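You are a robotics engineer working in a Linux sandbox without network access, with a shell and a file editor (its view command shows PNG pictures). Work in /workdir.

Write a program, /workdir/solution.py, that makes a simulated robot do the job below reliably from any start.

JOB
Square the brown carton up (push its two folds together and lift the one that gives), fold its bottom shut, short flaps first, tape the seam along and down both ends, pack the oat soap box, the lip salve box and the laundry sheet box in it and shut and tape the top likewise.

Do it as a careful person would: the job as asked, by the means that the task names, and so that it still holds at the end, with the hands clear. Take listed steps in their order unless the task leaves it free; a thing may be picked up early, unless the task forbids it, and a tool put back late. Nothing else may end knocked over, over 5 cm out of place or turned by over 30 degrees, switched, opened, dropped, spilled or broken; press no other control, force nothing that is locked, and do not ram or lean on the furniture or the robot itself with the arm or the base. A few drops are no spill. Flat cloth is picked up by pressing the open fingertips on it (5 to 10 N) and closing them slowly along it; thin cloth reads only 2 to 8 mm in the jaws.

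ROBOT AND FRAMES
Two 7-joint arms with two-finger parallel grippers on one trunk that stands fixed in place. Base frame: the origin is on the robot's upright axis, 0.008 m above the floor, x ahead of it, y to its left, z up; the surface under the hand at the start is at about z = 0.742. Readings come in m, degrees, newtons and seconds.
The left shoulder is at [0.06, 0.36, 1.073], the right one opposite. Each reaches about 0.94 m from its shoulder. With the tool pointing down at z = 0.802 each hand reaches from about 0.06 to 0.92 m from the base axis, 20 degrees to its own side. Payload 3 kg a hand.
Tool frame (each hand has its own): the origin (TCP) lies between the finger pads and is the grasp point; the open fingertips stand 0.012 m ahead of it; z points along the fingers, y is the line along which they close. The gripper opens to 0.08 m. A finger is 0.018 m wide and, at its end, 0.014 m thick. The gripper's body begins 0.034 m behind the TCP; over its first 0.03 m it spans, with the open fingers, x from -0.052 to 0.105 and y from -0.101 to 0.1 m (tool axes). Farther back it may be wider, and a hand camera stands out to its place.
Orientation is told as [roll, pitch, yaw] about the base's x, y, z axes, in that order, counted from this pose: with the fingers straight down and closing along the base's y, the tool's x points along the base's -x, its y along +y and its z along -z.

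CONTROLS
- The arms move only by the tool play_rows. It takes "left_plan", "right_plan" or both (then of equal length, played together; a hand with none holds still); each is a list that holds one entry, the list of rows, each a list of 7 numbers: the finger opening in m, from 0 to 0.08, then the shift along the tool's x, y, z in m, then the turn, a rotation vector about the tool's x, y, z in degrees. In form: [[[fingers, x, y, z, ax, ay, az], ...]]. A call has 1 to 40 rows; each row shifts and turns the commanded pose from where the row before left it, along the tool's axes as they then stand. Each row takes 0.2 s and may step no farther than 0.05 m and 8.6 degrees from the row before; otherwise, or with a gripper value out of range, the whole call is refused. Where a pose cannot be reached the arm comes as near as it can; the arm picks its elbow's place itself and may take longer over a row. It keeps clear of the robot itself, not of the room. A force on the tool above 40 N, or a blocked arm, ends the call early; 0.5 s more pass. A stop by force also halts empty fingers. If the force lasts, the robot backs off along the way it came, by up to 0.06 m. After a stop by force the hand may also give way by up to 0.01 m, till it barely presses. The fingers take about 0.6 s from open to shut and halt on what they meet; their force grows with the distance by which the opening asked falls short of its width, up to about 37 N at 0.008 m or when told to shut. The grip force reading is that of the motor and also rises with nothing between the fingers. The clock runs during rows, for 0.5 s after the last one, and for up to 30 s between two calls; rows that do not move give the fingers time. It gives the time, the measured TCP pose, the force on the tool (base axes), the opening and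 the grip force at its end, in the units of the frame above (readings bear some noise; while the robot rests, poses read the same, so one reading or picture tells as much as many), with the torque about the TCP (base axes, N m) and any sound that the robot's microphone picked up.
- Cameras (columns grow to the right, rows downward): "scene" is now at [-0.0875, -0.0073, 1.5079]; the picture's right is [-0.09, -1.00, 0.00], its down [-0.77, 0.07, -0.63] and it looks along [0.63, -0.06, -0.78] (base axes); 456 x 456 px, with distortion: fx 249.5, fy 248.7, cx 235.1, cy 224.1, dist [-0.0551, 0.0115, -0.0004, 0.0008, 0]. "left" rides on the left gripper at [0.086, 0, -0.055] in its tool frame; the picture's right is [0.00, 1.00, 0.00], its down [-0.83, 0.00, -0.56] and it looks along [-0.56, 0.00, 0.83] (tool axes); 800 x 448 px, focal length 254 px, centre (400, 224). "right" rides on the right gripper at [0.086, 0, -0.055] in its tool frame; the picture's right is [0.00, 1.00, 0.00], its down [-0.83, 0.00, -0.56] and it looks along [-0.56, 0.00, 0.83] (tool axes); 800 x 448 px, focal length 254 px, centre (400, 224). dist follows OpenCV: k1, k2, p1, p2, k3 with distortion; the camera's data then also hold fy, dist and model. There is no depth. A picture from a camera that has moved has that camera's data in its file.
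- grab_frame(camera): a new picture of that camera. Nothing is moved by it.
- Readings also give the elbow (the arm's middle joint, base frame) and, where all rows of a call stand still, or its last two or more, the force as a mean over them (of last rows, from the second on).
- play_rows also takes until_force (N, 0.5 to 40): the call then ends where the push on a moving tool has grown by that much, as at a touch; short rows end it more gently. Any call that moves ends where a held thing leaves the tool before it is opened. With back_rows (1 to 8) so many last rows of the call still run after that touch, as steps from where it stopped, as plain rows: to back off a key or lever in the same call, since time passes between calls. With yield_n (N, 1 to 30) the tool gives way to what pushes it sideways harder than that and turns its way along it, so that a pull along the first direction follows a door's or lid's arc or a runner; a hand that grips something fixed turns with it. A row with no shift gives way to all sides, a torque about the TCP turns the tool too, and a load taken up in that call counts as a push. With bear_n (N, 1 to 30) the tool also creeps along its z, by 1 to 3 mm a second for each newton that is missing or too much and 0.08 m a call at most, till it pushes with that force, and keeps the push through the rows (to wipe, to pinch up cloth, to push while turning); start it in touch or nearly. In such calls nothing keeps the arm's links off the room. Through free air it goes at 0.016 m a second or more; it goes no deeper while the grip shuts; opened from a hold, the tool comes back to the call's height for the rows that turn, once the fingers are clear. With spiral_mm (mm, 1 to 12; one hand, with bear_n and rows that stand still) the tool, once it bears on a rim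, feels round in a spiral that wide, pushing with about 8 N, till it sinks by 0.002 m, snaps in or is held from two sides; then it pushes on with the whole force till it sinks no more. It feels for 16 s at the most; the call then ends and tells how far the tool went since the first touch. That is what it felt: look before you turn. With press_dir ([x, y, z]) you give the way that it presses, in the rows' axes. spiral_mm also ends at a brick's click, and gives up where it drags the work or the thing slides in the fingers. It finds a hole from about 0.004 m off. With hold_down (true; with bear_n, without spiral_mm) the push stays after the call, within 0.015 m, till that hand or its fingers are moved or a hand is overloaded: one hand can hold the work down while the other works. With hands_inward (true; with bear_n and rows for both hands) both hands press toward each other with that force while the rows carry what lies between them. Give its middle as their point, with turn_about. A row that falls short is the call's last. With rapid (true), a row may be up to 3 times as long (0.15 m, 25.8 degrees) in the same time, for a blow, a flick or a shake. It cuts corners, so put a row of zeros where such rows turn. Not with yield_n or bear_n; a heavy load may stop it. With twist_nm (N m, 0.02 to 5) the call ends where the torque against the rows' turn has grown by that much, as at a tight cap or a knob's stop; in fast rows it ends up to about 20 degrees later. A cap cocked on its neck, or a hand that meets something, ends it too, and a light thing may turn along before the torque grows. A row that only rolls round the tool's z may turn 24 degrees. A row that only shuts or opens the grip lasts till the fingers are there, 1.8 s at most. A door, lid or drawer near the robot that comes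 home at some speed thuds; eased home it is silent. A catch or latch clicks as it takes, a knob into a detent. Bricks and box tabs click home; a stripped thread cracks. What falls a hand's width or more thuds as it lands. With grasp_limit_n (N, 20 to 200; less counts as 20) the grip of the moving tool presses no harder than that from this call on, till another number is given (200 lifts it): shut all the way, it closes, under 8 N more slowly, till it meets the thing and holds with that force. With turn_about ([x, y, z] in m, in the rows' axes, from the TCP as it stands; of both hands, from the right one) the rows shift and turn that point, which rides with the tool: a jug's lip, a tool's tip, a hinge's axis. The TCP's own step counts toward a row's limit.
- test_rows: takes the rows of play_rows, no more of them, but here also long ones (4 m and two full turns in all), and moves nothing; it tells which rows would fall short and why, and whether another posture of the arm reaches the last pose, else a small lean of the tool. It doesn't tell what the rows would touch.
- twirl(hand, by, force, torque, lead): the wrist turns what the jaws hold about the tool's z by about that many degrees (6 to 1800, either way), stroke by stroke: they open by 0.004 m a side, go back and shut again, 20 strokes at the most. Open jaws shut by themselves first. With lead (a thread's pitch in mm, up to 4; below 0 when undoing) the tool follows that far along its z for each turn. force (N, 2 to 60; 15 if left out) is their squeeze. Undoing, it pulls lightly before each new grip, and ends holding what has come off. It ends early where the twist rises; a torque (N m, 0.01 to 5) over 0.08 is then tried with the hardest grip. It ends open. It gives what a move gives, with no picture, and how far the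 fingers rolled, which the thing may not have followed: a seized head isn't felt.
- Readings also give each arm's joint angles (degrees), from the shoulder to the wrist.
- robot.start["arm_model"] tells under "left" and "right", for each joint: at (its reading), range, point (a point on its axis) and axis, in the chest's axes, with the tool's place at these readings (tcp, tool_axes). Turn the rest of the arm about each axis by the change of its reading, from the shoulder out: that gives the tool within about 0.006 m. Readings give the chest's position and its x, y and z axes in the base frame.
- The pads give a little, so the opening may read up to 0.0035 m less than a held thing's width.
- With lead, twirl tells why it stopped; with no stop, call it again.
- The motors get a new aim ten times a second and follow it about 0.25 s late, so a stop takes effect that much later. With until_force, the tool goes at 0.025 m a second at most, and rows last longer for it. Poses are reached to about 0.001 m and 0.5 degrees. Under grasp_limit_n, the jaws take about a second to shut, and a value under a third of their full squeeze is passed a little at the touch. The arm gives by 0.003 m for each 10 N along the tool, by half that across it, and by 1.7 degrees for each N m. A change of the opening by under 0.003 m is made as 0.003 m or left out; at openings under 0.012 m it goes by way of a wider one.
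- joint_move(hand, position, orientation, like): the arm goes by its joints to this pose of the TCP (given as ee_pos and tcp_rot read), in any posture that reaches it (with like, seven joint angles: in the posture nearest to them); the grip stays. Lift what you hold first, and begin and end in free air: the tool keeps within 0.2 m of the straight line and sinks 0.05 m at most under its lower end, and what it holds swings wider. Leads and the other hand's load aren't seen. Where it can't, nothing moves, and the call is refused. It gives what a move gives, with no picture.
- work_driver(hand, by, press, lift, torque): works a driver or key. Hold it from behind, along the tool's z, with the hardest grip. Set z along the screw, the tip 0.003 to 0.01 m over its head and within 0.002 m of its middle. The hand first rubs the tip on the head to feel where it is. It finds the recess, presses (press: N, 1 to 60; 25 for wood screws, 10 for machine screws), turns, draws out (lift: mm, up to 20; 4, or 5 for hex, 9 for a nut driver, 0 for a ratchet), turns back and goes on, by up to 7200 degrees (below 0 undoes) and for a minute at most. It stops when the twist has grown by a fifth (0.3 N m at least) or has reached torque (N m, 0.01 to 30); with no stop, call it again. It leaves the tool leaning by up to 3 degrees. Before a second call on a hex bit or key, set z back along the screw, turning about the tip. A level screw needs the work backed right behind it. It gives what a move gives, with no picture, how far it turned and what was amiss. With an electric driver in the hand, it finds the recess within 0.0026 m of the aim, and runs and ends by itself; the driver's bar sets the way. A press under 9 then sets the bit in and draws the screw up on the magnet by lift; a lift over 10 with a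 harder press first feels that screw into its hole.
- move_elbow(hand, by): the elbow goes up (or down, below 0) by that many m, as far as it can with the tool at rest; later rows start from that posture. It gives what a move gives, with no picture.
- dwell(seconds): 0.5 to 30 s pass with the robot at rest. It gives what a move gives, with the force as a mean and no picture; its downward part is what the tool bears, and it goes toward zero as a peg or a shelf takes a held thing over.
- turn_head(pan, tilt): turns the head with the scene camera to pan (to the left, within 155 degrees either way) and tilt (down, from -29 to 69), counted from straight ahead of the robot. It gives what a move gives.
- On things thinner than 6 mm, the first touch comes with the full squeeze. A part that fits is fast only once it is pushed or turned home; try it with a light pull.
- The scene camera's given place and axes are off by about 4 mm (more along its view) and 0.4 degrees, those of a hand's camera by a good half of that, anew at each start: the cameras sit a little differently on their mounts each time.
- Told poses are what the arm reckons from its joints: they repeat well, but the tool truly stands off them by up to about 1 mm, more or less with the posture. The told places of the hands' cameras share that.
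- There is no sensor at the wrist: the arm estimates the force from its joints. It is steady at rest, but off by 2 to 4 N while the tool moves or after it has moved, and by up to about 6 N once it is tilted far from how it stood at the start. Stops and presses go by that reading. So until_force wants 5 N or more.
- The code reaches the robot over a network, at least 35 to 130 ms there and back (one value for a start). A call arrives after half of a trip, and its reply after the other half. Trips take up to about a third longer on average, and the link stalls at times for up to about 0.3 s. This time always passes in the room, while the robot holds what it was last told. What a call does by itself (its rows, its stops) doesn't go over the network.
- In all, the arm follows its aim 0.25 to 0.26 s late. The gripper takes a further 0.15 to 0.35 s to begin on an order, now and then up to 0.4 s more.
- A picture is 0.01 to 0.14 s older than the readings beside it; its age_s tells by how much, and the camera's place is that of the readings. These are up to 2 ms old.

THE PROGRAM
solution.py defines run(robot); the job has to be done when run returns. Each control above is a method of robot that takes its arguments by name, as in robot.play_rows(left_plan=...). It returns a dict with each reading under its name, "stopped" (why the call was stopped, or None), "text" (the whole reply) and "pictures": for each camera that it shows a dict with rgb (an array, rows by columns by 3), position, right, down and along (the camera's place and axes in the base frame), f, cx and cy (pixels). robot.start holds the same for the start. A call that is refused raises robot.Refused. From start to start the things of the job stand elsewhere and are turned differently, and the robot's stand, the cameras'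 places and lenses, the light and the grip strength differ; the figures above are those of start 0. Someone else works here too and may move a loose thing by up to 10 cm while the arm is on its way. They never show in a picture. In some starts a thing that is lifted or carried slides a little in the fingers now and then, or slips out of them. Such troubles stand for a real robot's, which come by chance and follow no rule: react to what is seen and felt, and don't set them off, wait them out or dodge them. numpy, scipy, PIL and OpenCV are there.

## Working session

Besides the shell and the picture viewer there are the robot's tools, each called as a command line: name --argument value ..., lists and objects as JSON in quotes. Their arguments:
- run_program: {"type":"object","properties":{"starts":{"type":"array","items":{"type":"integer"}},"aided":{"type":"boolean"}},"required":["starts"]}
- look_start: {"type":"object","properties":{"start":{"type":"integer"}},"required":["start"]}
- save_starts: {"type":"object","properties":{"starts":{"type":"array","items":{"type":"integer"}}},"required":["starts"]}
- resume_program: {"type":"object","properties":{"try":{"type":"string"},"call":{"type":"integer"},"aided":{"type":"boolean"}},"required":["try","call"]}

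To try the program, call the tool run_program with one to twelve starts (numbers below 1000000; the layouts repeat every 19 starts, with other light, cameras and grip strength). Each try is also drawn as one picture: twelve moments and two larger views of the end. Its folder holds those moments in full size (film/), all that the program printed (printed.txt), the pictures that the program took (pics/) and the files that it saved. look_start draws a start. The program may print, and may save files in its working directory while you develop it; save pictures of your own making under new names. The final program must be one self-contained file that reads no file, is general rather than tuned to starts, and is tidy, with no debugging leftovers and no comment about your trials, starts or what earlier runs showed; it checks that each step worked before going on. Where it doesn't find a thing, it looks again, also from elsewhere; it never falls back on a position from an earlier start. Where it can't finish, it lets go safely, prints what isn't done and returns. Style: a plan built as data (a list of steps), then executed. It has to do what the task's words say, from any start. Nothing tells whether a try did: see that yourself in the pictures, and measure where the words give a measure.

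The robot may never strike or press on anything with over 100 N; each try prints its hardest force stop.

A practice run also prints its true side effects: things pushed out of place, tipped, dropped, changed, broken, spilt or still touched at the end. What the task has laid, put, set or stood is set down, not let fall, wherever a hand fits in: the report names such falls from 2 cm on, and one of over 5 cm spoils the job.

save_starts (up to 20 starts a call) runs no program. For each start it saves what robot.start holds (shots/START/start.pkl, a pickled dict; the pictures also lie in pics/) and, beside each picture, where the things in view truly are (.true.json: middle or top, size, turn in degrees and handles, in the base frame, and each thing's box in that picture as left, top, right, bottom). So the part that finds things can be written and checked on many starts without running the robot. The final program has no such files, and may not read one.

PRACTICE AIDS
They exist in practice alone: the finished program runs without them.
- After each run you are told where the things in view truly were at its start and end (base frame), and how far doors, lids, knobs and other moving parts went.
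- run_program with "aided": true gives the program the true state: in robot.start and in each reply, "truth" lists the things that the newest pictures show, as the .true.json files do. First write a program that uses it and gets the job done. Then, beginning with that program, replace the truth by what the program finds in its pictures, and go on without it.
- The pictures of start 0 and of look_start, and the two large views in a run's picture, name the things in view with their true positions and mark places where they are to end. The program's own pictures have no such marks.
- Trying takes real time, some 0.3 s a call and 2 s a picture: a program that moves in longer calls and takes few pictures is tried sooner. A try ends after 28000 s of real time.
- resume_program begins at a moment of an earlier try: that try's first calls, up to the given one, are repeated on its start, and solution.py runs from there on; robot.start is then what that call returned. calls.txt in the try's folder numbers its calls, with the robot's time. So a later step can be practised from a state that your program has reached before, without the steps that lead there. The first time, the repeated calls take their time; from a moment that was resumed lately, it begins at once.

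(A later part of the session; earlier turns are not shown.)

```bash
cd /workdir && sed -n 1,48p src/d_eyes.py && cat src/e_plan.py
```

```text
# ---------------------------------------------------------------- seeing

GRAIN = 0.0013  # the models are no truer than this, however near the camera comes


class Pads(NamedTuple):
    """The dark pads of a hand's fingertips."""
    hand: Pose
    colour = DARK

    def shape(self):
        place, axes, opening = self.hand
        parts = ((0.0045, 0.001, (0.009, 0.004, 0.007)), (-0.0003, 0.0015, (0.0058, 0.001, 0.0065)))
        return np.array([[place + axes @ [0.0008, sign * (opening / 2 + out), ahead], *(axes * half).T]
                         for sign in (-1, 1) for out, ahead, half in parts])

    paint = shape

    def varied(self, change):
        return Pads(self.hand.moved(change))


def silhouette(outlines, size, band):
    """Masks of the area that these sets of pixels span, and of a band round it."""
    inside = np.zeros(size, np.uint8)
    for corners in (outlines * 16).astype(np.int32):
        cv2.fillConvexPoly(inside, cv2.convexHull(corners), 1, shift=4)
    return inside, cv2.dilate(inside, np.ones((2 * band + 1,) * 2, np.uint8)) - inside


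class View:
    """A picture with its camera's data; what the hands hide is left out."""

    def __init__(self, picture, hands):
        self.place = np.array(picture["position"])
        self.axes = np.array([picture["right"], picture["down"], picture["along"]])
        self.focal = np.array([picture["f"], picture.get("fy", picture["f"])])
        self.centre = np.array([picture["cx"], picture["cy"]]) - 0.5
        self.lens = picture.get("dist", np.zeros(5))
        rgb = cv2.GaussianBlur(picture["rgb"].astype(np.float32), (0, 0), 0.8)
        self.hsv = cv2.cvtColor(rgb / 255, cv2.COLOR_RGB2HSV)
        red, green, blue = np.log(rgb + 15).transpose(2, 0, 1)
        self.tones = np.dstack([(red + green + blue) / 3, 2.5 * (red - green), 2.5 * (green - blue)])
        self.clear = np.ones(rgb.shape[:2], np.uint8)
        for corners in CORNERS @ hands:
            if self.depth(corners).min() > 0.02:
                cv2.fillConvexPoly(self.clear, cv2.convexHull(self.project(corners).astype(np.int32)), 0)
        self.clear = cv2.erode(self.clear, np.ones((21, 21), np.uint8), borderValue=0)
# ---------------------------------------------------------------- choosing places and ways

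ENOUGH = 15  # a margin, in degrees at the joints, beyond which more is no better; room is scaled to match
SECOND_BEST = 10  # the margin given to a place that will do for now, but calls for another slide later
WORK_DEPTH = 0.4  # the work keeps to this strip along the table's near edge
SWEET_SPOT = np.array([0.61, -0.13, 0.75])  # where the two arms work together most easily


def choose(options, margins, favour=0):
    """The first option whose least margin is enough, else the best one; `favour` is granted to the very first."""
    queue = [(-ENOUGH, rank, iter(margins(option)), option) for rank, option in enumerate(options)]
    while True:
        bound, rank, rest, option = heappop(queue)
        margin = next(rest, None)
        if margin is None:
            return option
        heappush(queue, (max(bound, -margin - favour * (rank == 0)), rank, rest, option))


class Room:
    """Tells the margins of moves: to the things on the table, to its edge and to the ends of the arms' reach."""

    def __init__(self, models, edge, tray, gun, *boxes):
        self.models, self.edge, self.gun, self.boxes = models, edge, gun, boxes
        shoulders = [[shoulder, *np.diag([0.13, 0.13, 0.3])] for shoulder in SHOULDER.values()]
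        self.things = np.vstack([shoulders, gun.nose(), *(thing.shape() for thing in (tray, gun, *boxes))])
        self.points = outline_points(self.things)

    def gap(self, shape):
        corners = CORNERS @ shape
        inside = WORK_DEPTH - (corners - self.edge.foot) @ (self.edge.ahead - 0.45 * UP)
        return min(inside.min(), outside(shape, self.points), outside(self.things, corners))

    def footing(self, carton, overhang=0.02, needed=0.01):
        bulk = carton.bulk()
        behind = ((CORNERS @ bulk - self.edge.foot) @ self.edge.ahead).min()
        return ENOUGH * min(self.gap(bulk), behind + overhang) / needed

    def margins(self, moves):
        """A move is a path for one hand, or for both in step."""
        for move in moves:
            yield ENOUGH * min(self.gap(hand_shape(pose)) for path in move.values() for pose in path) / 0.006
        for move in moves:
            postures = {}
            for hand, path in move.items():
                postures[hand], margin = self.models[hand].follow(path)
                yield margin
            if len(move) == 2:
                yield ENOUGH * arm_gap(self.models, postures) / 0.03


def headroom(thing, carton):
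    """The margin between the carton and a hand that takes the thing."""
    bulk, space = carton.bulk(), thing.headroom()
    return ENOUGH * min(outside(bulk, outline_points(space)), outside(space, outline_points(bulk))) / 0.01


def squaring(room, carton):
    cradled = [{"left": stop_pose(carton, corner, 0), "right": cradle_pose(carton, corner, 0)} for corner in (22, 60, 88)]
    return room.margins([together([fold_poses(carton, corner, press) for corner, press in ((2, -0.012), (20, 0), (70, 0))]),
                         together(cradled), {"right": [cradle_pose(carton, 133, 0)]}])


def standing(room, carton, spot, stages=None):
    path = stand_up_path(carton, spot)
    return room.margins([{"left": [path[0].backed(0.05), *path[1::3], path[-1]][:stages]}])


def folding_short(room, carton):
    above = {hand: pose.moved(0.1 * UP) for hand, pose in short_flap_poses(carton, (0, 0), 0.02).items()}
    return room.margins([together([above, *(short_flap_poses(carton, (angle, angle)) for angle in (0, 90, 147))])])


def folding_long(room, carton):
    first = min(carton.flaps[2:]) - 25
    return room.margins([together([long_flap_poses(carton, first, 1, 0.045), long_flap_poses(carton, 95)])])


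def fetching_gun(room, carton):
    yield headroom(room.gun, carton)


def taping(room, carton):
    stroke = [(END + 0.03, -0.05, 80), (END, 0.012, 80), (0.06, 0.01, 80), (-0.02, 0.01, 66), (-END, 0.01, 45),
              (-END - 0.015, -0.03, 23)]
    poses = [roller_pose(carton, *station) for station in stroke]
    steady = [steady_pose(carton, 0, lean) for lean in (28, 28, PAD_LEAN, PAD_LEAN)]
    yield from fetching_gun(room, carton)
    yield from room.margins([{"right": poses[:3], "left": [straddle_pose(carton, 0)]}, {"right": poses[2:], "left": steady}])


def rolling(room, carton):
    rolls = [roll_poses(carton, 0.18, 0, roll) for roll in sweep(0, 180, 45)]
    return room.margins([together([roll_poses(carton, 0.102, -0.02, 0), *rolls,
                                   roll_poses(carton, 0.078, 0, 180), roll_poses(carton, 0.078, -0.02, 180)])])


def packing_hand(box, carton):
    """The hand that has less far to reach, and how far that is."""
    reach, hand = min((max(norm(from_shoulder(hand, thing.foot)) for thing in (box, carton)), hand) for hand in HANDS)
    return hand, reach


def easiest_grip(model, box, skews=(0,)):
    """The best of the ways to hold a box, and its margin. Fingers that close askew turn the box into line."""
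    def margins(pose):
        return [model.margin([pose, pose.moved(0.2 * UP)])]

    pose = choose([box_pose(replace(box, heading=box.heading + skew), side)
                   for skew in skews for side in sorted((-1, 1), key=lambda side: side * box.ahead[0])], margins)
    return pose, margins(pose)[0]


def packing(room, carton):
    """For the first of the boxes that are left; it is a lesser matter if the flaps hang over the others."""
    spread, (box, *later) = replace(carton, flaps=SPREAD), room.boxes
    hand, reach = packing_hand(box, carton)
    yield ENOUGH * (0.82 - reach) / 0.03
    yield min([headroom(box, spread), *(max(headroom(other, spread), SECOND_BEST) for other in later)])
    yield from room.margins([together([long_flap_poses(carton, angle, -1) for angle in (10, -105)])])
    yield from folding_long(room, spread)
    yield easiest_grip(room.models[hand], replace(box, foot=carton.foot, heading=carton.heading))[1]


def slide_way(carton, before, heading, after, step):
    """Straight, turning and straight again: both at once would let the carton drift between the hands."""
    pivot = carton.point(ahead=before)
    turning = [replace(carton, foot=pivot, heading=angle) for angle in sweep(carton.heading, heading, step)]
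    return [carton, *turning, replace(turning[-1], foot=turning[-1].point(ahead=after))]


def plan_drag(room, carton):
    """The flat carton's way to where it leaves both hands room within their reach; none where it lies well."""
    def margins(way):
        if way:
            yield room.footing(way[0], 0.06, 0.004)
            yield room.footing(way[1], 0.06)
            yield from room.margins([{"right": [drag_pose(place, 0) for place in (carton, *way)]}])
        squared = replace((carton, *way)[-1], corner=90)
        yield room.footing(squared.varied(np.append(-0.04 * squared.right, np.zeros(6))), 0.06)
        yield from squaring(room, squared)
        yield from standing(room, squared, squared, 3)

    def placed(right, ahead, angle):
        heading = carton.heading + angle
        return replace(carton, heading=heading, foot=carton.point(HALF_WIDTH + right, ahead) + HALF_WIDTH * level(heading + 90))

    steps = np.arange(-0.15, 0.16, 0.025)
    changes = sorted(product(steps, steps, range(-24, 25, 12)), key=lambda change: norm(np.multiply(change, [1, 1, 0.006])))
    ways = [(placed(0, ahead, angle / 2), placed(right, ahead, angle)) for right, ahead, angle in changes[1:]]
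    return choose([(), *ways], margins, favour=4)


def plan_spot(room, carton):
    """Where to stand the squared carton up."""
    def margins(spot):
        yield room.footing(spot, needed=0.02)
        yield from standing(room, carton, spot)
        yield from folding_long(room, spot)
        yield from (max(margin, SECOND_BEST) for margin in folding_short(room, spot))

    sideways = (SWEET_SPOT - room.edge.foot) @ room.edge.right + np.arange(-0.18, 0.19, 0.03)
    spots = [Carton(room.edge.point(right, ahead), heading, "inverted")
             for heading, ahead, right in product((70, 60, 80, 50, 90), np.arange(0.14, 0.23, 0.02), sideways)]
    return choose(sorted(spots, key=lambda spot: norm((spot.foot - SWEET_SPOT)[:2])), margins)


def plan_slide(room, carton, chore):
    """The shortest slide to a place that suits the chore; none where its present place does."""
    def margins(slide):
        if not slide:
            yield room.footing(replace(carton, flaps=UNFOLDED), needed=0.005)
            yield from chore(room, carton)
            return
        way = slide_way(replace(carton, flaps=UNFOLDED), *slide, 25)
        yield room.footing(way[-1])
        for place in way[1:-1]:
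            yield room.footing(place, needed=0.005)
        yield from chore(room, way[-1])
        yield from room.margins([together([slide_poses(place, -0.02) for place in way])])

    steps = np.arange(-0.16, 0.17, 0.04)
    slides = sorted(product(steps, range(40, 135, 10), steps),
                    key=lambda slide: abs(slide[0]) + abs(slide[2]) + 0.002 * abs(slide[1] - carton.heading))
    return choose([(), *slides], margins, favour=ENOUGH - SECOND_BEST)
```

```bash
cd /workdir && sed -n 1,290p src/f_steps.py
```

```text
# ---------------------------------------------------------------- the steps

VIEW_SIDE = {"left": 120, "right": 280}
TAB = 0.051  # so far below the lid the roller presses the tape onto the end walls


class Job:
    """What is known of the work, and the steps that do it."""

    def __init__(self, robot):
        self.arms = Arms(robot)
        self.eyes = Eyes(self.arms)
        self.table = SWEET_SPOT[2]
        self.carton = self.gun_home = self.tray = self.edge = None
        self.forms = []  # what else the carton may look like after the move under way
        self.things = {}  # the tape gun, then the boxes that are not packed yet
        self.views = {}
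        self.pile = CARD
        self.lifted = None  # the box that was taken last
        self.carrying = ()
        self.put_back = None  # how to be rid of what is being carried

    # -- getting about and looking

    def room(self):
        return Room(self.arms.model, self.edge, self.tray, *self.things.values())

    def rest_pose(self, hand):
        return Pose(np.array([0.44, 0.27 if hand == "left" else -0.5, self.table + 0.36]), FINGERS_DOWN, 0.08)

    def travel(self, goals):
        tall = self.carton is None or any(form.stance == "inverted" for form in (self.carton, *self.forms))
        self.arms.travel(goals, self.table + (0.33 if tall else 0.27))

    def rest(self, *hands):
        self.travel({hand: self.rest_pose(hand) for hand in hands or HANDS})

    def viewpoint(self, hand, target, swing, rise):
        height = self.table + 0.39 + 0.7 * (target[2] - self.table) + rise
        poses = [view_pose(target, VIEW_SIDE[hand] + swing - back, distance, height)
                 for distance in np.arange(0.23, 0.5, 0.05) for back in ((0, -20) if hand == "left" else (0, 20, 40))]
        return choose(poses, lambda pose: [self.arms.model[hand].margin([pose])])

    def look(self, name, find, target, hands=HANDS):
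        """Lifts the hands to look at `target`, from one side after another and then farther off, till `find` succeeds."""
        beyond = SWEET_SPOT + [0.15, 0, 0]
        for aim, swing, rise in ((target, 0, 0), (target, -35, 0.05), (target, 30, -0.03), (beyond, 0, 0.08)):
            self.travel({hand: self.viewpoint(hand, aim, swing, rise) for hand in hands})
            views = self.eyes.views(*hands)
            self.views.update(zip(hands, views))
            if found := find(views):
                return found
        raise Trouble(f"the {name} is not to be seen")

    def look_at_carton(self, hands=HANDS, **expected):
        self.carton = replace(self.carton, **expected)
        guesses = [self.carton, *self.forms]
        self.carton = self.look("carton", lambda views: best_fit(views, [find_carton(views, guess, 0.25) for guess in guesses]),
                                guesses[-1].middle_point(), hands)
        self.forms = []
        return self.carton

    def approach_carton(self, poses):
        """Goes to the poses before a touch, and makes sure that nobody has moved the carton meanwhile."""
        carton, goals = self.carton, {hand: poses.get(hand, self.rest_pose(hand)) for hand in HANDS}
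        self.travel(goals)
        if not still_there(self.eyes.views(*HANDS), carton):
            if not self.look_at_carton().near(carton):
                raise Trouble("the carton has been moved")
            self.travel(goals)

    def hover(self, name, hand, find, grip_pose):
        """Brings a hand over a thing, and follows that till it is seen where it was expected."""
        for _ in range(5):
            thing = self.things[name]
            if headroom(thing, self.carton) < -2 * ENOUGH:
                raise Trouble(f"the {name} lies too near the carton")
            above = {hand: grip_pose(thing).moved(0.115 * UP).opened(0.08)}
            self.travel(above)
            seen = self.things[name] = (find(self.eyes.views(hand), thing, 0.16)
                                        or self.look(name, lambda views: find(views, thing, 0.6), thing.foot, (hand,)))
            if seen.near(thing):
                self.travel(above)
                return seen
        raise Trouble(f"the {name} does not stay in its place")

    def topple(self, hand, point, way):
        """Pushes over what stands on its edge; the fingertips rise from where they meet it, lest it slide."""
        pose = Pose(point - 0.012 * way, FINGERS_DOWN, 0.0)
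        self.travel({hand: pose.moved(-0.035 * way)})
        self.arms.move({hand: [pose.moved(-0.005 * way), pose.moved((point[2] - self.table) * (0.8 * way + 0.4 * UP))]}, step=0.008)

    def holds_something(self):
        return self.carrying == HANDS or any(self.arms.opening(hand) > 0.0008 for hand in self.carrying)

    def set_down(self):
        if self.arms.shift({hand: -0.3 * UP for hand in self.carrying}, step=0.004, until_force=8):
            self.carrying = ()

    def let_go(self):
        """Sets down what is being carried, and takes both hands out of the way."""
        arms = self.arms

        def release():
            arms.move({hand: arms.pose(hand).opened(min(0.08, arms.opening(hand) + 0.015)) for hand in HANDS})
            arms.move({hand: arms.aim[hand].backed(0.03) for hand in HANDS}, step=0.01)

        for _ in range(2):
            with suppress(Trouble, arms.robot.Refused):
                if self.holds_something():
                    self.put_back()
        if self.holds_something():
            raise Trouble("what is in the hand could not be set down")
        self.carrying = ()
        for move in (release, partial(self.rest, "right"), partial(self.rest, "left"), self.rest):
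            with suppress(Trouble, arms.robot.Refused):
                move()

    def recover(self):
        """Gets the hands free, looks at the carton, and takes a gun that has slipped back to its place."""
        self.let_go()
        if self.tray:
            self.look_at_carton()
        if self.gun_home:
            self.place_for(fetching_gun)
            self.rest("left")
            self.take_gun()
            self.lay_gun_down()
        self.rest()

    # -- finding the things

    def seek(self, name, find, target, hands=HANDS):
        """Tries the last pictures first."""
        return find([self.views[hand] for hand in hands]) or self.look(name, find, target, hands)

    def find_work(self):
        self.rest()
        self.views = dict(zip(HANDS, self.eyes.views(*HANDS)))
        flat = Carton(SWEET_SPOT, 0.0, "lying", FLAT)
        carton = self.carton = self.seek("carton", lambda views: find_carton(views, flat, 0.45, 0.02), SWEET_SPOT)
        self.table = carton.foot[2]

    def find_neighbours(self):
        carton = self.carton
        self.edge = self.seek("table's edge", lambda views: find_table_edge(views, carton), carton.point(ahead=-0.15))
        gun = Gun(carton.point(0.42), carton.heading)
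        self.things[GUN] = self.seek(GUN, lambda views: find_gun(views, gun, 0.5), gun.foot, ("right",))
        for name, make in BOXES.items():
            box = Box(carton.foot + [0, 0.33, TRAY_FLOOR], 0.0, *make)
            self.things[name] = self.seek(name, lambda views: find_box(views, box, 0.35), box.foot, ("left",))
        feet = np.array([self.things[name].foot for name in BOXES])
        self.tray = Box(feet.mean(0) - TRAY_FLOOR * UP, azimuth(feet[-1] - feet[0]), TRAY_SIZE)

    def feel_table(self):
        """Takes the table's height from a touch on the flat carton."""
        arms, carton = self.arms, self.carton
        self.approach_carton({"right": drag_pose(carton, -0.1)})
        arms.move({"right": drag_pose(carton, -0.018)}, step=0.02)
        for _ in range(3):
            touched = arms.move({"right": drag_pose(carton, 0.012)}, step=0.0015, until_force=8)
            height = arms.pose("right").place[2] - 0.012 - FLAT_TOP
            if touched and abs(height - self.table) < 0.008:
                self.table, self.carton = height, replace(carton, foot=np.append(carton.foot[:2], height))
                return
        raise Trouble("the table is not felt where it was seen")

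    # -- opening the carton

    def make_room(self):
        arms = self.arms
        for _ in range(3):
            way = plan_drag(self.room(), self.carton)
            if not way:
                break
            if norm(arms.aim["right"].place - drag_pose(self.carton, 0).place) > 0.02:
                self.approach_carton({"right": drag_pose(self.carton, -0.03)})
            arms.move({"right": drag_pose(self.carton, 0.005)}, step=0.003)
            arms.move({"right": [drag_pose(place, 0.005) for place in way]}, step=0.008, angle=3)
            if self.look_at_carton(foot=way[-1].foot, heading=way[-1].heading).near(way[-1]):
                break

    def touch_table(self, hand):
        """Lowers the fingertips onto the table; tells how much higher than reckoned this arm finds it."""
        arms, start = self.arms, self.arms.aim[hand]
        if not arms.shift({hand: -0.02 * UP}, step=0.0015, until_force=6):
            raise Trouble("the table is not felt where it was seen")
        lowest = (CORNERS @ hand_shape(arms.pose(hand)))[..., 2].min()
        arms.move({hand: start})
        return (lowest - self.table) * UP

    def open_up(self):
        """Pushes the two folds together and lifts the right one; the carton springs half way back."""
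        arms = self.arms
        if self.carton.corner < 10:
            self.make_room()
            self.look_at_carton()
        carton = self.carton
        if carton.corner > 15:
            return
        beside = fold_poses(carton, carton.corner, -0.01)
        self.approach_carton({hand: beside[hand].moved(0.07 * UP) for hand in HANDS})
        arms.move({hand: beside[hand].moved(0.005 * UP) for hand in HANDS}, step=0.01)
        errors = {hand: self.touch_table(hand) for hand in HANDS}

        def path(corners, presses):
            return together([{hand: pose.moved(errors[hand]) for hand, pose in fold_poses(carton, corner, np.interp(corner, *presses)).items()}
                             for corner in corners])

        self.forms = [replace(carton, corner=25)]
        arms.move(path([carton.corner], ([0], [-0.01])), step=0.002)
        arms.move(path(sweep(carton.corner, 70, 2), ([6, 20, 35], [0.01, 0.005, 0.003])), step=0.004)
        arms.wait(3)
        arms.move({"right": path(sweep(67, 16, 3), ([16, 36], [-0.012, 0]))["right"]})
        if self.look_at_carton().corner < 15:
            raise Trouble("the fold has slipped off the fingers")

    def square_up(self):
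        """Held well past square, the creases give, so that it springs back no farther than square."""
        arms, carton = self.arms, self.carton

        def cradle(corner):
            return cradle_pose(carton, corner, np.interp(corner, [68, 82, 105, 130], [-0.003, 0.008, 0.008, 0.001]))

        first = min(carton.corner, 75)
        beside = {"left": stop_pose(carton, first, -0.012), "right": cradle_pose(carton, first, -0.005).moved(0.015 * carton.right)}
        self.approach_carton({hand: beside[hand].moved(0.06 * UP) for hand in HANDS})
        self.forms = [replace(carton, corner=corner) for corner in (45, 65, 88)]
        arms.move(beside, step=0.008)
        arms.move(together([{"left": stop_pose(carton, corner, 0.001), "right": cradle(corner)} for corner in sweep(first, 88, 2)]), step=0.006)
        left = arms.aim["left"]
        arms.move({"left": [left.moved(0.02 * UP - 0.03 * carton.right), left.moved(0.2 * UP - 0.15 * carton.right)]}, step=0.02)
        arms.move({"right": [cradle(corner) for corner in sweep(90, 134, 2)]})
        arms.wait(10)
        arms.move({"right": [cradle_pose(carton, corner, np.interp(corner, [90, 120], [-0.004, 0])) for corner in sweep(131, 80, 3)]})
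        if abs(self.look_at_carton().corner - 90) > 12:
            raise Trouble("the carton does not stay square")

    def stand_up(self):
        arms, carton = self.arms, self.carton
        if carton.stance == "inverted":
            return
        spot = plan_spot(self.room(), carton)
        grip, *path = stand_up_path(carton, spot)
        self.approach_carton({"left": grip.backed(0.05).opened(0.05)})
        arms.move({"left": grip.opened(0.05)}, step=0.015)
        arms.grip("left", 0.0)
        if not arms.holds("left", CARD):
            raise Trouble("the flap is not between the fingers")
        self.carrying, self.put_back, self.forms = ("left",), self.set_down, [spot]
        arms.move({"left": path}, step=0.015)
        self.carrying = ()
        arms.grip("left", 0.04)
        if self.look_at_carton().stance != "inverted":
            raise Trouble("the carton has fallen back")

    def place_for(self, chore):
        """Slides the carton between the hands to where there is room and reach for what comes next."""
        arms = self.arms
        for _ in range(3):
            carton = self.carton
            slide = plan_slide(self.room(), carton, chore)
            if not slide:
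                break
            if min(carton.flaps[2:]) < -20:
                self.raise_long_flaps()
                continue
            way = slide_way(carton, *slide, 4)
            self.approach_carton(slide_poses(carton, -0.022))
            arms.move(together([slide_poses(place, 0.001) for place in way]), step=0.006)
            arms.move(slide_poses(way[-1], -0.022), step=0.006)
            if self.look_at_carton(foot=way[-1].foot, heading=way[-1].heading).near(way[-1]):
                break

    def turn_over(self):
        """Either way up its outline is much the same: the tape tells which way up it stands."""
        arms, carton = self.arms, replace(self.carton, stance="inverted", flaps=SHUT)

        def bottom_up():
            return taped_share(self.views.values(), replace(self.carton, stance="inverted")) > 0.6

        if bottom_up():
            self.carton, first, last = carton, carton.lid - 0.078, 0.078
            self.approach_carton(roll_poses(carton, first, -0.02, 0))
            arms.move(roll_poses(carton, first, 0.007, 0), step=0.004)
            self.carrying, self.put_back = HANDS, self.set_down
            arms.move(together([roll_poses(carton, 0.18, 0.007, roll) for roll in sweep(0, 180, 6)]), step=0.01)
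            arms.move(roll_poses(carton, last + 0.012, 0.007, 180), step=0.01)
            arms.move(roll_poses(carton, last, 0.007, 180), step=0.004)
            self.carrying = ()
```

```bash
cd /workdir && sed -n 290,560p src/f_steps.py
```

```text
            self.carrying = ()
            arms.move(roll_poses(carton, last, -0.02, 180), step=0.004)
        self.look_at_carton(stance="upright", flaps=UNFOLDED)
        if bottom_up():
            raise Trouble("the carton has not turned with the hand")

    # -- the flaps

    def fold_short_flaps(self):
        """Bends them well past shut, so that they stay level by themselves: else the long ones jam on them."""
        arms, bends = self.arms, np.array([151.0, 151.0])
        if max(self.carton.flaps[2:]) > 3:
            self.bend_long_flaps(-48, -12)
        for _ in range(3):
            carton = self.carton
            first = np.interp(carton.flaps[:2], [-30, 0, 15, 90], [-30, 0, 0, 70])
            self.approach_carton(short_flap_poses(carton, first, 0.02))
            self.carton, *self.forms = (replace(carton, flaps=(rest, rest, *carton.flaps[2:]), corner=90) for rest in (5, 88))
            arms.move(together([short_flap_poses(carton, angles) for angles in np.linspace(first, bends, 21)]), step=0.008)
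            arms.wait(15)
            arms.move(together([short_flap_poses(carton, angles) for angles in np.linspace(bends, 70, 9)]), step=0.01)
            rest = np.array(self.look_at_carton().flaps[:2])
            if rest.min() > 82:
                return
            bends = np.clip(bends + (90 - rest) * 0.8, 130, 160)
        raise Trouble("the short flaps do not stay down")

    def bend_long_flaps(self, bend, rest):
        """Pushes them, inward or outward, to `bend`, from where they should spring back to `rest`; gives where they do."""
        arms, carton, face = self.arms, self.carton, np.sign(bend - rest)
        first = min(carton.flaps[2:]) - 25 if face > 0 else max(carton.flaps[2:]) + 10
        self.approach_carton(long_flap_poses(carton, first, face, 0.045))
        self.carton = replace(carton, flaps=(*carton.flaps[:2], rest, rest))
        arms.move(together([long_flap_poses(carton, angle, face) for angle in sweep(first, bend, 6)]), step=0.008)
        arms.wait(5)
        arms.move(together([long_flap_poses(carton, angle, face) for angle in sweep(bend, rest - 15 * face, 10)]), step=0.01)
        return self.look_at_carton().flaps[2:]

    def fold_long_flaps(self):
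        if min(self.bend_long_flaps(98, 48)) < 30:
            raise Trouble("the long flaps spring open")

    def raise_long_flaps(self):
        if min(self.bend_long_flaps(26, -8)) < -20:
            raise Trouble("the long flaps do not stay up")

    def spread_long_flaps(self):
        if max(self.bend_long_flaps(-105, SPREAD[2])) > -45:
            raise Trouble("the long flaps spring back over the opening")

    # -- packing

    def pack(self, name):
        """The boxes go one on the other, since the hand fits into the carton only in its middle."""
        def packed():
            places = [replace(self.things[name], foot=self.carton.point(up=up), heading=self.carton.heading) for up in (self.pile, CARD)]
            return name == self.lifted and any(find_box(self.views.values(), place, 0.07) for place in places)

        if not packed():
            if max(self.carton.flaps[2:]) > -45:
                self.spread_long_flaps()
            hand, _ = packing_hand(self.things[name], self.carton)
            self.lay_in(hand, self.take_box(hand, name))
            self.look_at_carton()
            if not packed():
                raise Trouble(f"the {name} is not in the carton")
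        self.pile += self.things.pop(name).size[2]

    def take_box(self, hand, name):
        arms = self.arms

        def grip_pose(box):
            return easiest_grip(arms.model[hand], box, (0, -16, 16))[0]

        def put_back():
            arms.carry(hand, grip.moved(0.02 * UP), self.table + 0.25)
            self.release_box(hand, grip)

        self.rest(OTHER[hand])
        box = self.hover(name, hand, find_box, grip_pose)
        grip = grip_pose(box)
        arms.move({hand: [pose.opened(box.size[1] + 0.016) for pose in (grip.moved(0.03 * UP), grip)]}, step=0.01)
        arms.grip(hand, 0.0, grasp_limit_n=20)
        if not arms.holds(hand, box.size[1]):
            raise Trouble(f"the {name} is not between the fingers")
        self.carrying, self.put_back, self.lifted = (hand,), put_back, name
        return box

    def lay_in(self, hand, box):
        arms, carton = self.arms, self.carton
        goal, _ = easiest_grip(arms.model[hand], replace(box, foot=carton.point(up=self.pile), heading=carton.heading))
        above = goal.moved((0.2 - self.pile) * UP)
        arms.carry(hand, above, self.table + 0.25)
        views = self.eyes.views(*HANDS)
        seen = carton if still_there(views, carton) else find_carton(views, carton, 0.16)
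        if not (seen and seen.near(carton)):
            raise Trouble("the carton has been moved")
        arms.move({hand: goal.moved(0.02 * UP)}, step=0.012)
        self.release_box(hand, goal)
        arms.move({hand: above.opened(arms.aim[hand].opening)}, step=0.02)

    def release_box(self, hand, pose):
        self.arms.move({hand: pose.moved(-0.002 * UP)}, step=0.003, until_force=7)
        self.carrying = ()
        self.arms.grip(hand, self.arms.opening(hand) + 0.018, grasp_limit_n=200)

    # -- taping

    def tape(self):
        self.hold_flaps()
        self.take_gun()
        ripped = self.lay_tape()
        self.put_gun_back()
        self.look_at_carton()
        if not (ripped[0] and ripped[-1] and np.mean(ripped) > 0.8) or taped_share(self.views.values(), self.carton) < 0.8:
            raise Trouble("the tape does not hold all along")

    def hold_flaps(self):
        """The left hand presses the long flaps shut; that may shift the carton."""
        carton = self.carton
        self.approach_carton({"left": straddle_pose(carton, -0.08)})
        self.arms.move({"left": straddle_pose(carton, 0.010)}, step=0.006)
        shut = replace(carton, flaps=SHUT)
        self.carton = find_carton(self.eyes.views(*HANDS), shut, 0.05) or self.look_at_carton(("right",), flaps=SHUT)
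        self.forms = [replace(self.carton, flaps=carton.flaps)]

    def take_gun(self):
        """A gun that has fallen and rolled over is first brought onto its side plate again."""
        arms = self.arms
        for _ in range(5):
            gun = self.hover(GUN, "right", find_gun, gun_grip_pose)
            self.gun_home = self.gun_home or replace(gun, roll=0)
            if gun.roll % 180:
                way = -sin(gun.roll) * gun.right
                self.topple("right", gun.shape()[1, 0] + 0.028 * (UP - way), way)
                self.things[GUN] = Gun(gun.foot + 0.06 * way, gun.heading)
                continue
            grip = gun_grip_pose(gun)
            arms.move({"right": [grip.moved(0.04 * UP).opened(0.06), grip.opened(0.06)]}, step=0.01)
            arms.grip("right", 0.0)
            if not arms.holds("right", HANDLE_WIDTH):
                raise Trouble("the tape gun is not between the fingers")
            self.carrying, self.put_back = ("right",), self.set_down if gun.roll else self.put_gun_back
            arms.shift({"right": 0.1 * UP}, step=0.02)
            if not gun.roll:
                return
            self.stand_gun_up()
        raise Trouble("the tape gun does not come to lie on its side plate")

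    def stand_gun_up(self):
        arms, spot = self.arms, self.gun_home.foot
        gun = self.things[GUN] = Gun(spot, azimuth(from_shoulder("right", spot)) - 40, 270)
        arms.carry("right", gun_stand_pose(gun), self.table + 0.2)
        self.set_down()
        arms.grip("right", 0.06)
        arms.move({"right": arms.aim["right"].backed(0.12)})

    def press_tape(self, stations, normal, depth, at_ease):
        """Rolls along one face, pressing harder where no tape is heard to come off the roll; tells where it was."""
        arms, carton, (out, up) = self.arms, self.carton, normal
        enough, ripped = 11 if up else 8, []
        for along, height, pitch in stations:
            while True:
                rise = ROLLER_RADIUS - depth
                arms.move({"right": roller_pose(carton, along + out * rise, height + up * rise, pitch)}, step=0.005)
                push = (arms.force("right") - at_ease) @ (out * carton.right + up * UP)
                if arms.heard("rip") or push > enough or depth > 0.018:
                    break
                depth += 0.0015
            depth -= 0.0003 * max(0.0, push - enough - 2)
            ripped.append(arms.heard("rip"))
        return ripped

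    def lay_tape(self):
        """Up the far end, along the seam and down the near end, where tipping the gun cuts the tape."""
        arms, carton = self.arms, self.carton
        seam = [(along, 0, np.interp(along, [-END, 0.04], [45, 80])) for along in np.linspace(0.1, -0.109, 12)]
        before = roller_pose(carton, END + 0.03, -TAB, 80)
        arms.carry("right", before.moved(0.09 * UP - 0.04 * carton.ahead - 0.02 * carton.right), self.table + carton.lid)
        arms.move({"right": [before.moved(0.06 * UP), before, roller_pose(carton, END + 0.02, -TAB, 80)]})
        at_ease = arms.force("right")
        ripped = self.press_tape([(END, -down, 80) for down in (TAB, 0.031, 0.012)], (1, 0), 0.005, at_ease)
        arms.move({"right": [roller_pose(carton, END + 0.01 * cos(angle), 0.01 * sin(angle), 80) for angle in sweep(0, 90, 30)]}, step=0.005)
        ripped += self.press_tape(seam[:3], (0, 1), 0.005, at_ease)
        self.change_hold()
        ripped += self.press_tape(seam[3:], (0, 1), 0.005, at_ease)
        arms.move({"left": steady_pose(carton, 0.010, PAD_LEAN)}, angle=4)
        arms.move({"right": [roller_pose(carton, -END - out, height, pitch) for out, height, pitch in
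                             ((0.010, 0.008, 40), (0.018, 0.002, 32), (0.019, -0.01, 23))]}, step=0.005)
        ripped += self.press_tape([(-END, -down, 23) for down in (0.01, 0.03, TAB)], (-1, 0), 0.002, arms.force("right"))
        for pitch in range(42, 64, 4):
            arms.move({"right": roller_pose(carton, -END - 0.01, -TAB, pitch)}, step=0.01)
            if arms.heard("snap"):
                break
        arms.shift({"right": -0.05 * carton.right}, step=0.01)
        arms.shift({"right": -0.06 * carton.ahead}, step=0.02)
        return ripped

    def change_hold(self):
        """Takes the left hand off the seam, round to the side."""
        arms, carton = self.arms, self.carton
        arms.move({"left": straddle_pose(carton, -0.04)}, step=0.01)
        arms.shift({"left": 0.16 * carton.ahead})
        arms.carry("left", steady_pose(carton, -0.04, 28).moved(0.1 * carton.ahead), 0)
        arms.move({"left": [steady_pose(carton, -0.02, 28), steady_pose(carton, 0.008, 28)]}, step=0.01)

    def put_gun_back(self):
        arms, carton = self.arms, self.carton
        arms.move({"right": raised("right", arms.aim["right"], self.table + carton.lid + 0.23)}, step=0.02)
        arms.shift({"left": 0.05 * UP}, step=0.01)
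        arms.shift({"left": 0.12 * carton.ahead})
        self.rest("left")
        self.lay_gun_down()

    def lay_gun_down(self):
        arms, grip = self.arms, gun_grip_pose(self.gun_home)
        if not arms.holds("right", HANDLE_WIDTH):
            raise Trouble("the tape gun has slipped out of the fingers")
        arms.carry("right", grip.moved(0.05 * UP), arms.aim["right"].place[2])
        arms.move({"right": grip}, step=0.004, until_force=12)
        arms.grip("right", 0.06)
        self.carrying, self.things[GUN], self.gun_home = (), self.gun_home, None


# ---------------------------------------------------------------- the plan

class Step(NamedTuple):
    name: str
    action: Callable
    chore: Callable = None  # the carton is first slid to a place that suits it


PLAN = [Step("find the flat carton", Job.find_work),
        Step("feel how high the table is", Job.feel_table),
        Step("find the table's edge, the tape gun and the boxes", Job.find_neighbours),
        Step("push the carton's folds together and lift one", Job.open_up),
        Step("square the carton up", Job.square_up),
        Step("stand the carton bottom up", Job.stand_up),
        Step("fold the bottom's short flaps", Job.fold_short_flaps, folding_short),
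        Step("fold the bottom's long flaps", Job.fold_long_flaps, folding_long),
        Step("tape the bottom's seam along and down both ends", Job.tape, taping),
        Step("turn the carton over", Job.turn_over, rolling),
        *[Step(f"pack the {name}", partial(Job.pack, name=name), packing) for name in BOXES],
        Step("fold the top's short flaps", Job.fold_short_flaps, folding_short),
        Step("fold the top's long flaps", Job.fold_long_flaps, folding_long),
        Step("tape the top's seam along and down both ends", Job.tape, taping),
        Step("take the hands away", Job.rest)]
ATTEMPTS = 4


def run(robot):
    job = Job(robot)
    for index, step in enumerate(PLAN):
        for attempt in range(ATTEMPTS):
            try:
                if attempt:
                    job.recover()
                if step.chore:
                    job.place_for(step.chore)
                step.action(job)
                break
            except (Trouble, robot.Refused) as trouble:
                print(f"Could not {step.name}: {trouble}")
        else:
            with suppress(Trouble):
                job.let_go()
            print("Not done:", "; ".join(left.name for left in PLAN[index:]))
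            return
```

```bash
cd /workdir && ls -d */ | head -30; ls runs 2>/dev/null | tail -8; cat mk.py | head -80; cat ev.sh lg.sh
```

```text
dev/
pics/
runs/
shots/
src/
src_042/
src_046/
src_049/
start0/
055_start55
056_start55
057_start50
057_start51
057_start52
057_start53
057_start54
057_start56
import sys,pickle,base64,glob
# mk.py mode [first last [run]]
mode=sys.argv[1]; first=int(sys.argv[2]) if len(sys.argv)>2 else 0; last=int(sys.argv[3]) if len(sys.argv)>3 else 99
R=lambda f:open('/workdir/'+f).read()
st='';call=0
if first:
    d=glob.glob('/workdir/runs/%s*'%sys.argv[4])[0]; b=open(d+'/state%02d.pkl'%first,'rb').read(); st=base64.b64encode(b).decode(); call=pickle.loads(b)['call']; print('resume',d.split('/')[-1],call)
import os
call=int(os.environ.get('CALL',call))
head='\nRETRY,FIRST,LAST,CALL0,STATE=%s,%d,%d,%d,%r\n'%(os.environ.get('RETRY','0'),first,last,call,st)
if mode=='truth': s=R('src/a_base.py')+R('src/b_arms.py')+R('src/c_things.py')+R('dev/truth_eyes.py')+R('src/f_steps.py')+head+R('dev/dbg.py')+R('dev/run_truth.py')
else:
    s=''.join(open(f).read() for f in sorted(glob.glob('/workdir/src/*.py')))
    if mode=='dev': s+=head+R('dev/dbg.py')+(R(os.environ['X']) if 'X' in os.environ else '')+R('dev/run_dev.py')
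open('/workdir/solution.py','w').write(s); compile(s,'solution.py','exec')
#!/bin/bash
# ev.sh run : events without plain moves and carton sightings
grep -v "carton r" runs/$1*/log.txt | grep -P "^(?! \d)|stopped(?!.*as was asked)|reach|thud" | sed 's/ q [-0-9,]*//g' | cut -c1-${2:-150}
#!/bin/bash
# lg.sh run first last
D=$(ls -d runs/${1}* | tail -1); [ -d runs/$1 ] && D=runs/$1
awk -v a=${2:-0} -v b=${3:-9999} '/^ [0-9]/{c=$1} /^   SEE/{c=$2} c>=a&&c<=b' $D/log.txt | { [ -n "$Q" ] && cat || sed 's/ q [-0-9,]*//g'; } | sed 's/the force on the tool//; s/heard: //; s/^ *//' | cut -c1-200
```

```bash
cd /workdir && python3 sm.py 057 | cut -c1-220 | head -90
```

```text
== 057_start50 NOTE pressed 0,0,0 | NOTE pressed 0,0,0 | NOTE pressed 0,0,0,0,0,0,0,0,0 | TROUBLE 8 #228 tape the tape does not hold all along | NOTE pressed 1,1,0 | s8#316 F2 stopped in row 6 (right hand): the held thin
== 057_start51 s0#5 carton 5,-1,-5/0.1 c0 f0,0,0,0 | s1#10 carton0 5,-1,-5/0.1 c0 f0,0,0,0 | s8 chose m9#9 3s | s8 chose m10#6 15s | s9#196 carton0 NONE | NOTE taped 0.08 | s10 chose m6#1 1s | s10#250 box NONE | TROUBLE 
== 057_start52 NOTE pressed 1,0,1 | NOTE pressed 1,0,1 | NOTE taped 0.00 | NOTE refused 336 joint_move right it found no way there; nothing moved | s15#415 F2 stopped in row 10 (right hand): the held thing left the tool;
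== 057_start53 NOTE pressed 1,1,0 | TROUBLE 8 #180 tape the tape does not hold all along | s8 chose m14#6 16s | NOTE taped 0.00 | s10#328 box NONE | TROUBLE 10 #328 pack the oat soap box is not in the carton | s10#341 bo
== 057_start54 s3 chose m2#6 10s | s3 chose m2#2 4s | s8 chose m6#9 3s | NOTE taped 0.08 | s10#230 carton0 NONE | s10#230 carton NONE | TROUBLE 10 #230 pack lay_in the carton has been moved | s10#247 box NONE | s10#255 c
== 057_start56 s8 chose m10#9 8s | NOTE taped 0.00 | NOTE refused 246 joint_move right it found no way there; nothing moved | s10#247 F2 right short: row 18 (row 18: the arm would meet the other arm; short by 0.0 | TROUB
```

```bash
cd /workdir && ./ev.sh 057_start50 170 | head -80; ls runs/057_start50 | head -40; cat dev/dbg.py
```

```text
STEP 0 find the flat carton call 0 t0
STEP 1 feel how high the table is call 5 t5
STEP 2 find the table's edge, the tape gun and the boxes call 12 t16
   SEE 12 gun r0.5 true (674,-410,745) 7.0 roll 0 err 1,-0,1/-0.6 q0.56,0.96
   SEE 12 box r0.35 true (521,427,749) -168.0 err 1,0,1/0.6 q0.56,0.74
   SEE 12 box r0.35 true (533,344,749) -177.0 err -1,1,1/0.3 q0.70,0.97
   SEE 12 box r0.35 true (544,265,749) -170.0 err -0,1,1/-0.6 q0.43,0.99
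   table 0.7456 edge (457,-73,746) 7.0 true 0.7450
STEP 3 push the carton's folds together and lift one call 12 t16
   CHOSE ['(681,28,746) -5.4 lyi c2.0 f0,0,0,0', '(673,28,746) 0.6 lyi c2.0 f0,0,0,0'] m15#16 2s
   CHOSE ['(680,29,746) -2.7 lyi c2.0 f0,0,0,0', '(672,29,746) 3.3 lyi c2.0 f0,0,0,0'] m18#16 1s
   CHOSE ['(638,35,746) -7.9 lyi c2.0 f0,0,0,0', '(631,-15,746) -7.9 lyi c2.0 f0,0,0,0'] m15#16 1s
   touch left -0.9
   touch right -0.6
STEP 4 square the carton up call 68 t128
STEP 5 stand the carton bottom up call 85 t176
   CHOSE (605,-131,746) 70.0 inv c90.0 f0,0,0,0 m15#2 15s
STEP 6 fold the bottom's short flaps call 100 t216
   CHOSE [] m18#4 0s
STEP 7 fold the bottom's long flaps call 113 t251
   CHOSE [] m23#4 0s
STEP 8 tape the bottom's seam along and down both ends call 127 t279
   CHOSE [0.04, 110.0, 0.0] m15#10 3s
   CHOSE [] m13#4 0s
   SEE 150 gun r0.16 true (674,-410,745) 7.0 roll 0 err 1,-0,1/-0.1 q0.68,0.96
NOTE pressed 0,0,0
NOTE pressed 0,0,0
NOTE pressed 0,0,0,0,0,0,0,0,0
   pressed 1,1,1
TROUBLE 8 #228 tape the tape does not hold all along
PRINT Could not tape the bottom's seam along and down both ends: the tape does not hold all along
STEP 8 tape the bottom's seam along and down both ends call 241 t460
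   CHOSE [0.0, 80.0, 0.12] m20#10 13s
   SEE 265 gun r0.16 true (676,-410,745) 7.0 roll 0 err 1,1,1/0.1 q0.69,0.95
   pressed 1,1,1
   pressed 1,1,1
   pressed 1,1,1,1,1,1,1,1,1
NOTE pressed 1,1,0
 316 t602 | r 676,-409,803 F -0,1,2 w0.0 stopped in row 6 (right hand): the held thing left the tool; the commanded pose is now the measured one
TROUBLE 8 #316 tape put_gun_back lay_gun_down stopped in row 6 (right hand): the held thing left the tool; the commanded pose is now the measured one
PRINT Could not tape the bottom's seam along and down both ends: stopped in row 6 (right hand): the held thing left the tool; the commanded pose is now the measured one
   CHOSE [] m168#0 0s
   SEE 333 gun r0.16 true (679,-410,745) 3.0 roll 0 err 0,-0,1/-0.0 q0.67,0.95
   SEE 337 gun r0.16 true (679,-410,745) 3.0 roll 0 err 0,-0,1/-0.0 q0.66,0.95
STEP 8 tape the bottom's seam along and down both ends call 346 t649
   CHOSE [] m20#7 0s
   SEE 356 gun r0.16 true (678,-409,745) 7.0 roll 0 err 1,1,1/0.2 q0.69,0.95
NOTE pressed 0,0,0
NOTE pressed 0,0,0
NOTE pressed 0,0,1,1,1,1,1,1,1
   pressed 1,1,1
TROUBLE 8 #426 tape the tape does not hold all along
PRINT Could not tape the bottom's seam along and down both ends: the tape does not hold all along
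STEP 8 tape the bottom's seam along and down both ends call 439 t792
   CHOSE [] m20#7 0s
   SEE 449 gun r0.16 true (677,-408,745) 7.0 roll 0 err 0,0,1/0.3 q0.69,0.96
   pressed 1,1,1
   pressed 1,1,1
   pressed 1,1,1,1,1,1,1,1,1
   pressed 1,1,1
   taped 1.00
STEP 9 turn the carton over call 502 t907
   CHOSE [] m36#2 0s
   taped 1.00
NOTE taped 0.00
STEP 10 pack the oat soap box call 518 t941
   CHOSE [] m10#2 0s
   SEE 536 box r0.16 true (521,427,749) -168.0 err 0,1,1/0.0 q0.76,0.98
   SEE 551 box r0.07 true (655,40,748) -100.0 err 1,1,1/0.8 q0.45,0.82
STEP 11 pack the lip salve box call 551 t1002
   CHOSE [] m10#2 0s
   SEE 555 box r0.16 true (533,344,749) -177.0 err 0,0,1/-0.1 q0.83,0.98
TROUBLE 11 #557 pack take_box the lip salve box is not between the fingers
PRINT Could not pack the lip salve box: the lip salve box is not between the fingers
STEP 11 pack the lip salve box call 572 t1038
   CHOSE [] m10#2 0s
   SEE 575 box r0.16 true (553,430,749) -174.0 err 1,0,1/-0.0 q0.71,0.82
   SEE 579 box r0.16 true (553,430,749) -174.0 err 0,1,1/-0.2 q0.84,0.97
   SEE 594 box r0.07 true (656,39,780) -100.0 err -0,1,1/1.5 q0.76,0.95
STEP 12 pack the laundry sheet box call 594 t1073
calls.txt
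film
film.png
log.txt
pics
printed.txt
see005_carton0.pkl
see010_carton1.pkl
see012_box3.pkl
see012_box4.pkl
see012_box5.pkl
see012_gun2.pkl
see019_carton6.pkl
see024_carton7.pkl
see031_carton8.pkl
see036_carton9.pkl
see043_carton10.pkl
see047_carton11.pkl
see052_carton12.pkl
see068_carton13.pkl
see068_carton14.pkl
see073_carton15.pkl
see085_carton16.pkl
see085_carton17.pkl
see085_carton18.pkl
see085_carton19.pkl
see090_carton20.pkl
see1004_carton107.pkl
see1004_carton108.pkl
see100_carton21.pkl
see100_carton22.pkl
see1015_carton109.pkl
see1021_carton110.pkl
see1024_carton111.pkl
see1027_gun112.pkl
see105_carton23.pkl
see1099_carton113.pkl
see1099_carton114.pkl
see113_carton24.pkl
see113_carton25.pkl

# ======================================================= development harness
import pickle, base64, traceback, time as _time
np.set_printoptions(precision=4, suppress=True, linewidth=200)
T = {}; CALL = [CALL0]; JOB = [None]; LASTPIC = {}
def log(*a): open('log.txt', 'a').write(' '.join(str(x) for x in a) + '\n')
print = lambda *a: log('PRINT', *a)
def fm(v, k=1): return ','.join('%.0f' % (x * k) for x in v)
def show(c):
    s = '(%s) %.1f' % (fm(c.foot, 1000), c.heading)
    return s + (' %s c%.1f f%s' % (c.stance[:3], c.corner, fm(c.flaps)) if isinstance(c, Carton) else ' roll %d' % c.roll if isinstance(c, Gun) else '')
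def zt(): return T.get('toiletries tray', T.get('red tape gun'))['foot_top_z'][0]
def true_gun():
    g = T['red tape gun']; p = np.array(g['handles'][0]) + 0.056 * level(g['yaw']); p[2] = zt(); return Gun(p, g['yaw'], 0 if g['tilt'] < 45 else 180 if g['tilt'] > 135 else 90 if g['handles'][0][2] - zt() < 0.024 else 270)
def true_box(n):
    g = T[n]; p = np.array(g['centre']); p[2] = g['foot_top_z'][0]; return Box(p, g['yaw'], *BOXES[n])
def true_carton(guess):
    N = lambda n: T.get('brown carton ' + n); f = np.array(T['brown carton']['centre']); b = np.array(N('back wall')['centre']); l = np.array(N('left wall')['centre'])
    th = N('left wall')['now']; u = unit((np.array(N('back wall')['pivot']) - np.array(N('left wall')['pivot'])) * [1, 1, 0])
    if T['brown carton']['tilt'] < 45:
        f[2] = zt(); return Carton(f, azimuth(u) + 90, 'lying', th)
    M = (f + b) / 2; st = 'inverted' if M[2] - zt() > 0.09 else 'upright'; mz = M[2]; M[2] = zt()
    c = Carton(M, wrap(azimuth(u) + 90, guess.heading, 180), st); w = unit(b - f); w = w * np.sign(w @ c.ahead)
    fl = list(guess.flaps)
    for n, t in T.items():
        if n.endswith('flap') and t['pivot'][2] > mz and t['_call'] > CALL[0] - 3:
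            d = np.array(t['pivot']) - M; fl[int(np.argmax([-d @ c.right, d @ c.right, -d @ c.ahead, d @ c.ahead]))] = t['now']
    return replace(c, corner=90 - abs(th - 90) * np.sign(w @ c.right), flaps=tuple(fl))
def dump_view(guess, true, **kw):
    pickle.dump(dict(guess=guess.__dict__, true=true.__dict__, pics=dict(LASTPIC), T=T, reading={k: v for k, v in JOB[0].arms.reading.items() if k not in ('pictures', 'truth')}, **kw), open('view%03d.pkl' % CALL[0], 'wb'))
def note(o):
    tr = o.get('truth')
    if tr:
        for t in (tr.get('things', []) if isinstance(tr, dict) else tr): T[t['name']] = dict(t, _call=CALL[0])
class Spy:
    def __init__(s, robot):
        s.r = robot; s.start = dict(robot.start); s.Refused = robot.Refused; note(s.start)
        if STATE: s.start.setdefault('arm_model', STATE['arm_model'])
    def __getattr__(s, name):
        def call(**kw):
            CALL[0] += 1
            try: o = getattr(s.r, name)(**kw)
            except s.Refused as e: CALL[0] -= 1; log('NOTE refused', CALL[0], name, kw.get('hand', ''), str(e)[:200]); raise
            if name == 'grab_frame': note(o); LASTPIC[kw['camera']] = CALL[0]
            elif 'left_ee_pos' in o:
                hs = [h for h in HANDS if h + '_plan' in kw or kw.get('hand') == h or np.abs(o[h + '_wrist_force']).max() > 6]
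                extra = [l[:150] for l in o['text'].split('\n') if not l.startswith(('time', 'left_', 'right_', 'chest', 'head', 'stops so', 'left joints', 'right joints'))]
                log(' %d t%.0f' % (CALL[0], o['time']), *['| %s %s F %s w%.1f q %s' % (h[0], fm(o[h + '_ee_pos'], 1000), fm(o[h + '_wrist_force']), o[h + '_width'] * 1000, fm(o[h + '_joint angles'])) for h in hs], *extra)
            return o
        return call
def enc(v):
    if isinstance(v, Thing): return ('@', type(v).__name__, {k: ('%', tuple(x)) if isinstance(x, Colour) else x for k, x in v.__dict__.items()})
    if isinstance(v, dict): return {k: enc(x) for k, x in v.items()}
    if type(v).__name__ == 'Room': return ('#', v.__dict__)
    return v
def dec(v):
    if isinstance(v, tuple) and len(v) and isinstance(v[0], str):
        if v[0] == '@': return globals()[v[1]](**dec(v[2]))
        if v[0] == '%': return Colour(*v[1])
        if v[0] == '#': r = Room.__new__(Room); r.__dict__.update(v[1]); return r
    if isinstance(v, dict): return {k: dec(x) for k, x in v.items()}
    return v
STATE = pickle.loads(base64.b64decode(STATE)) if STATE else None
```

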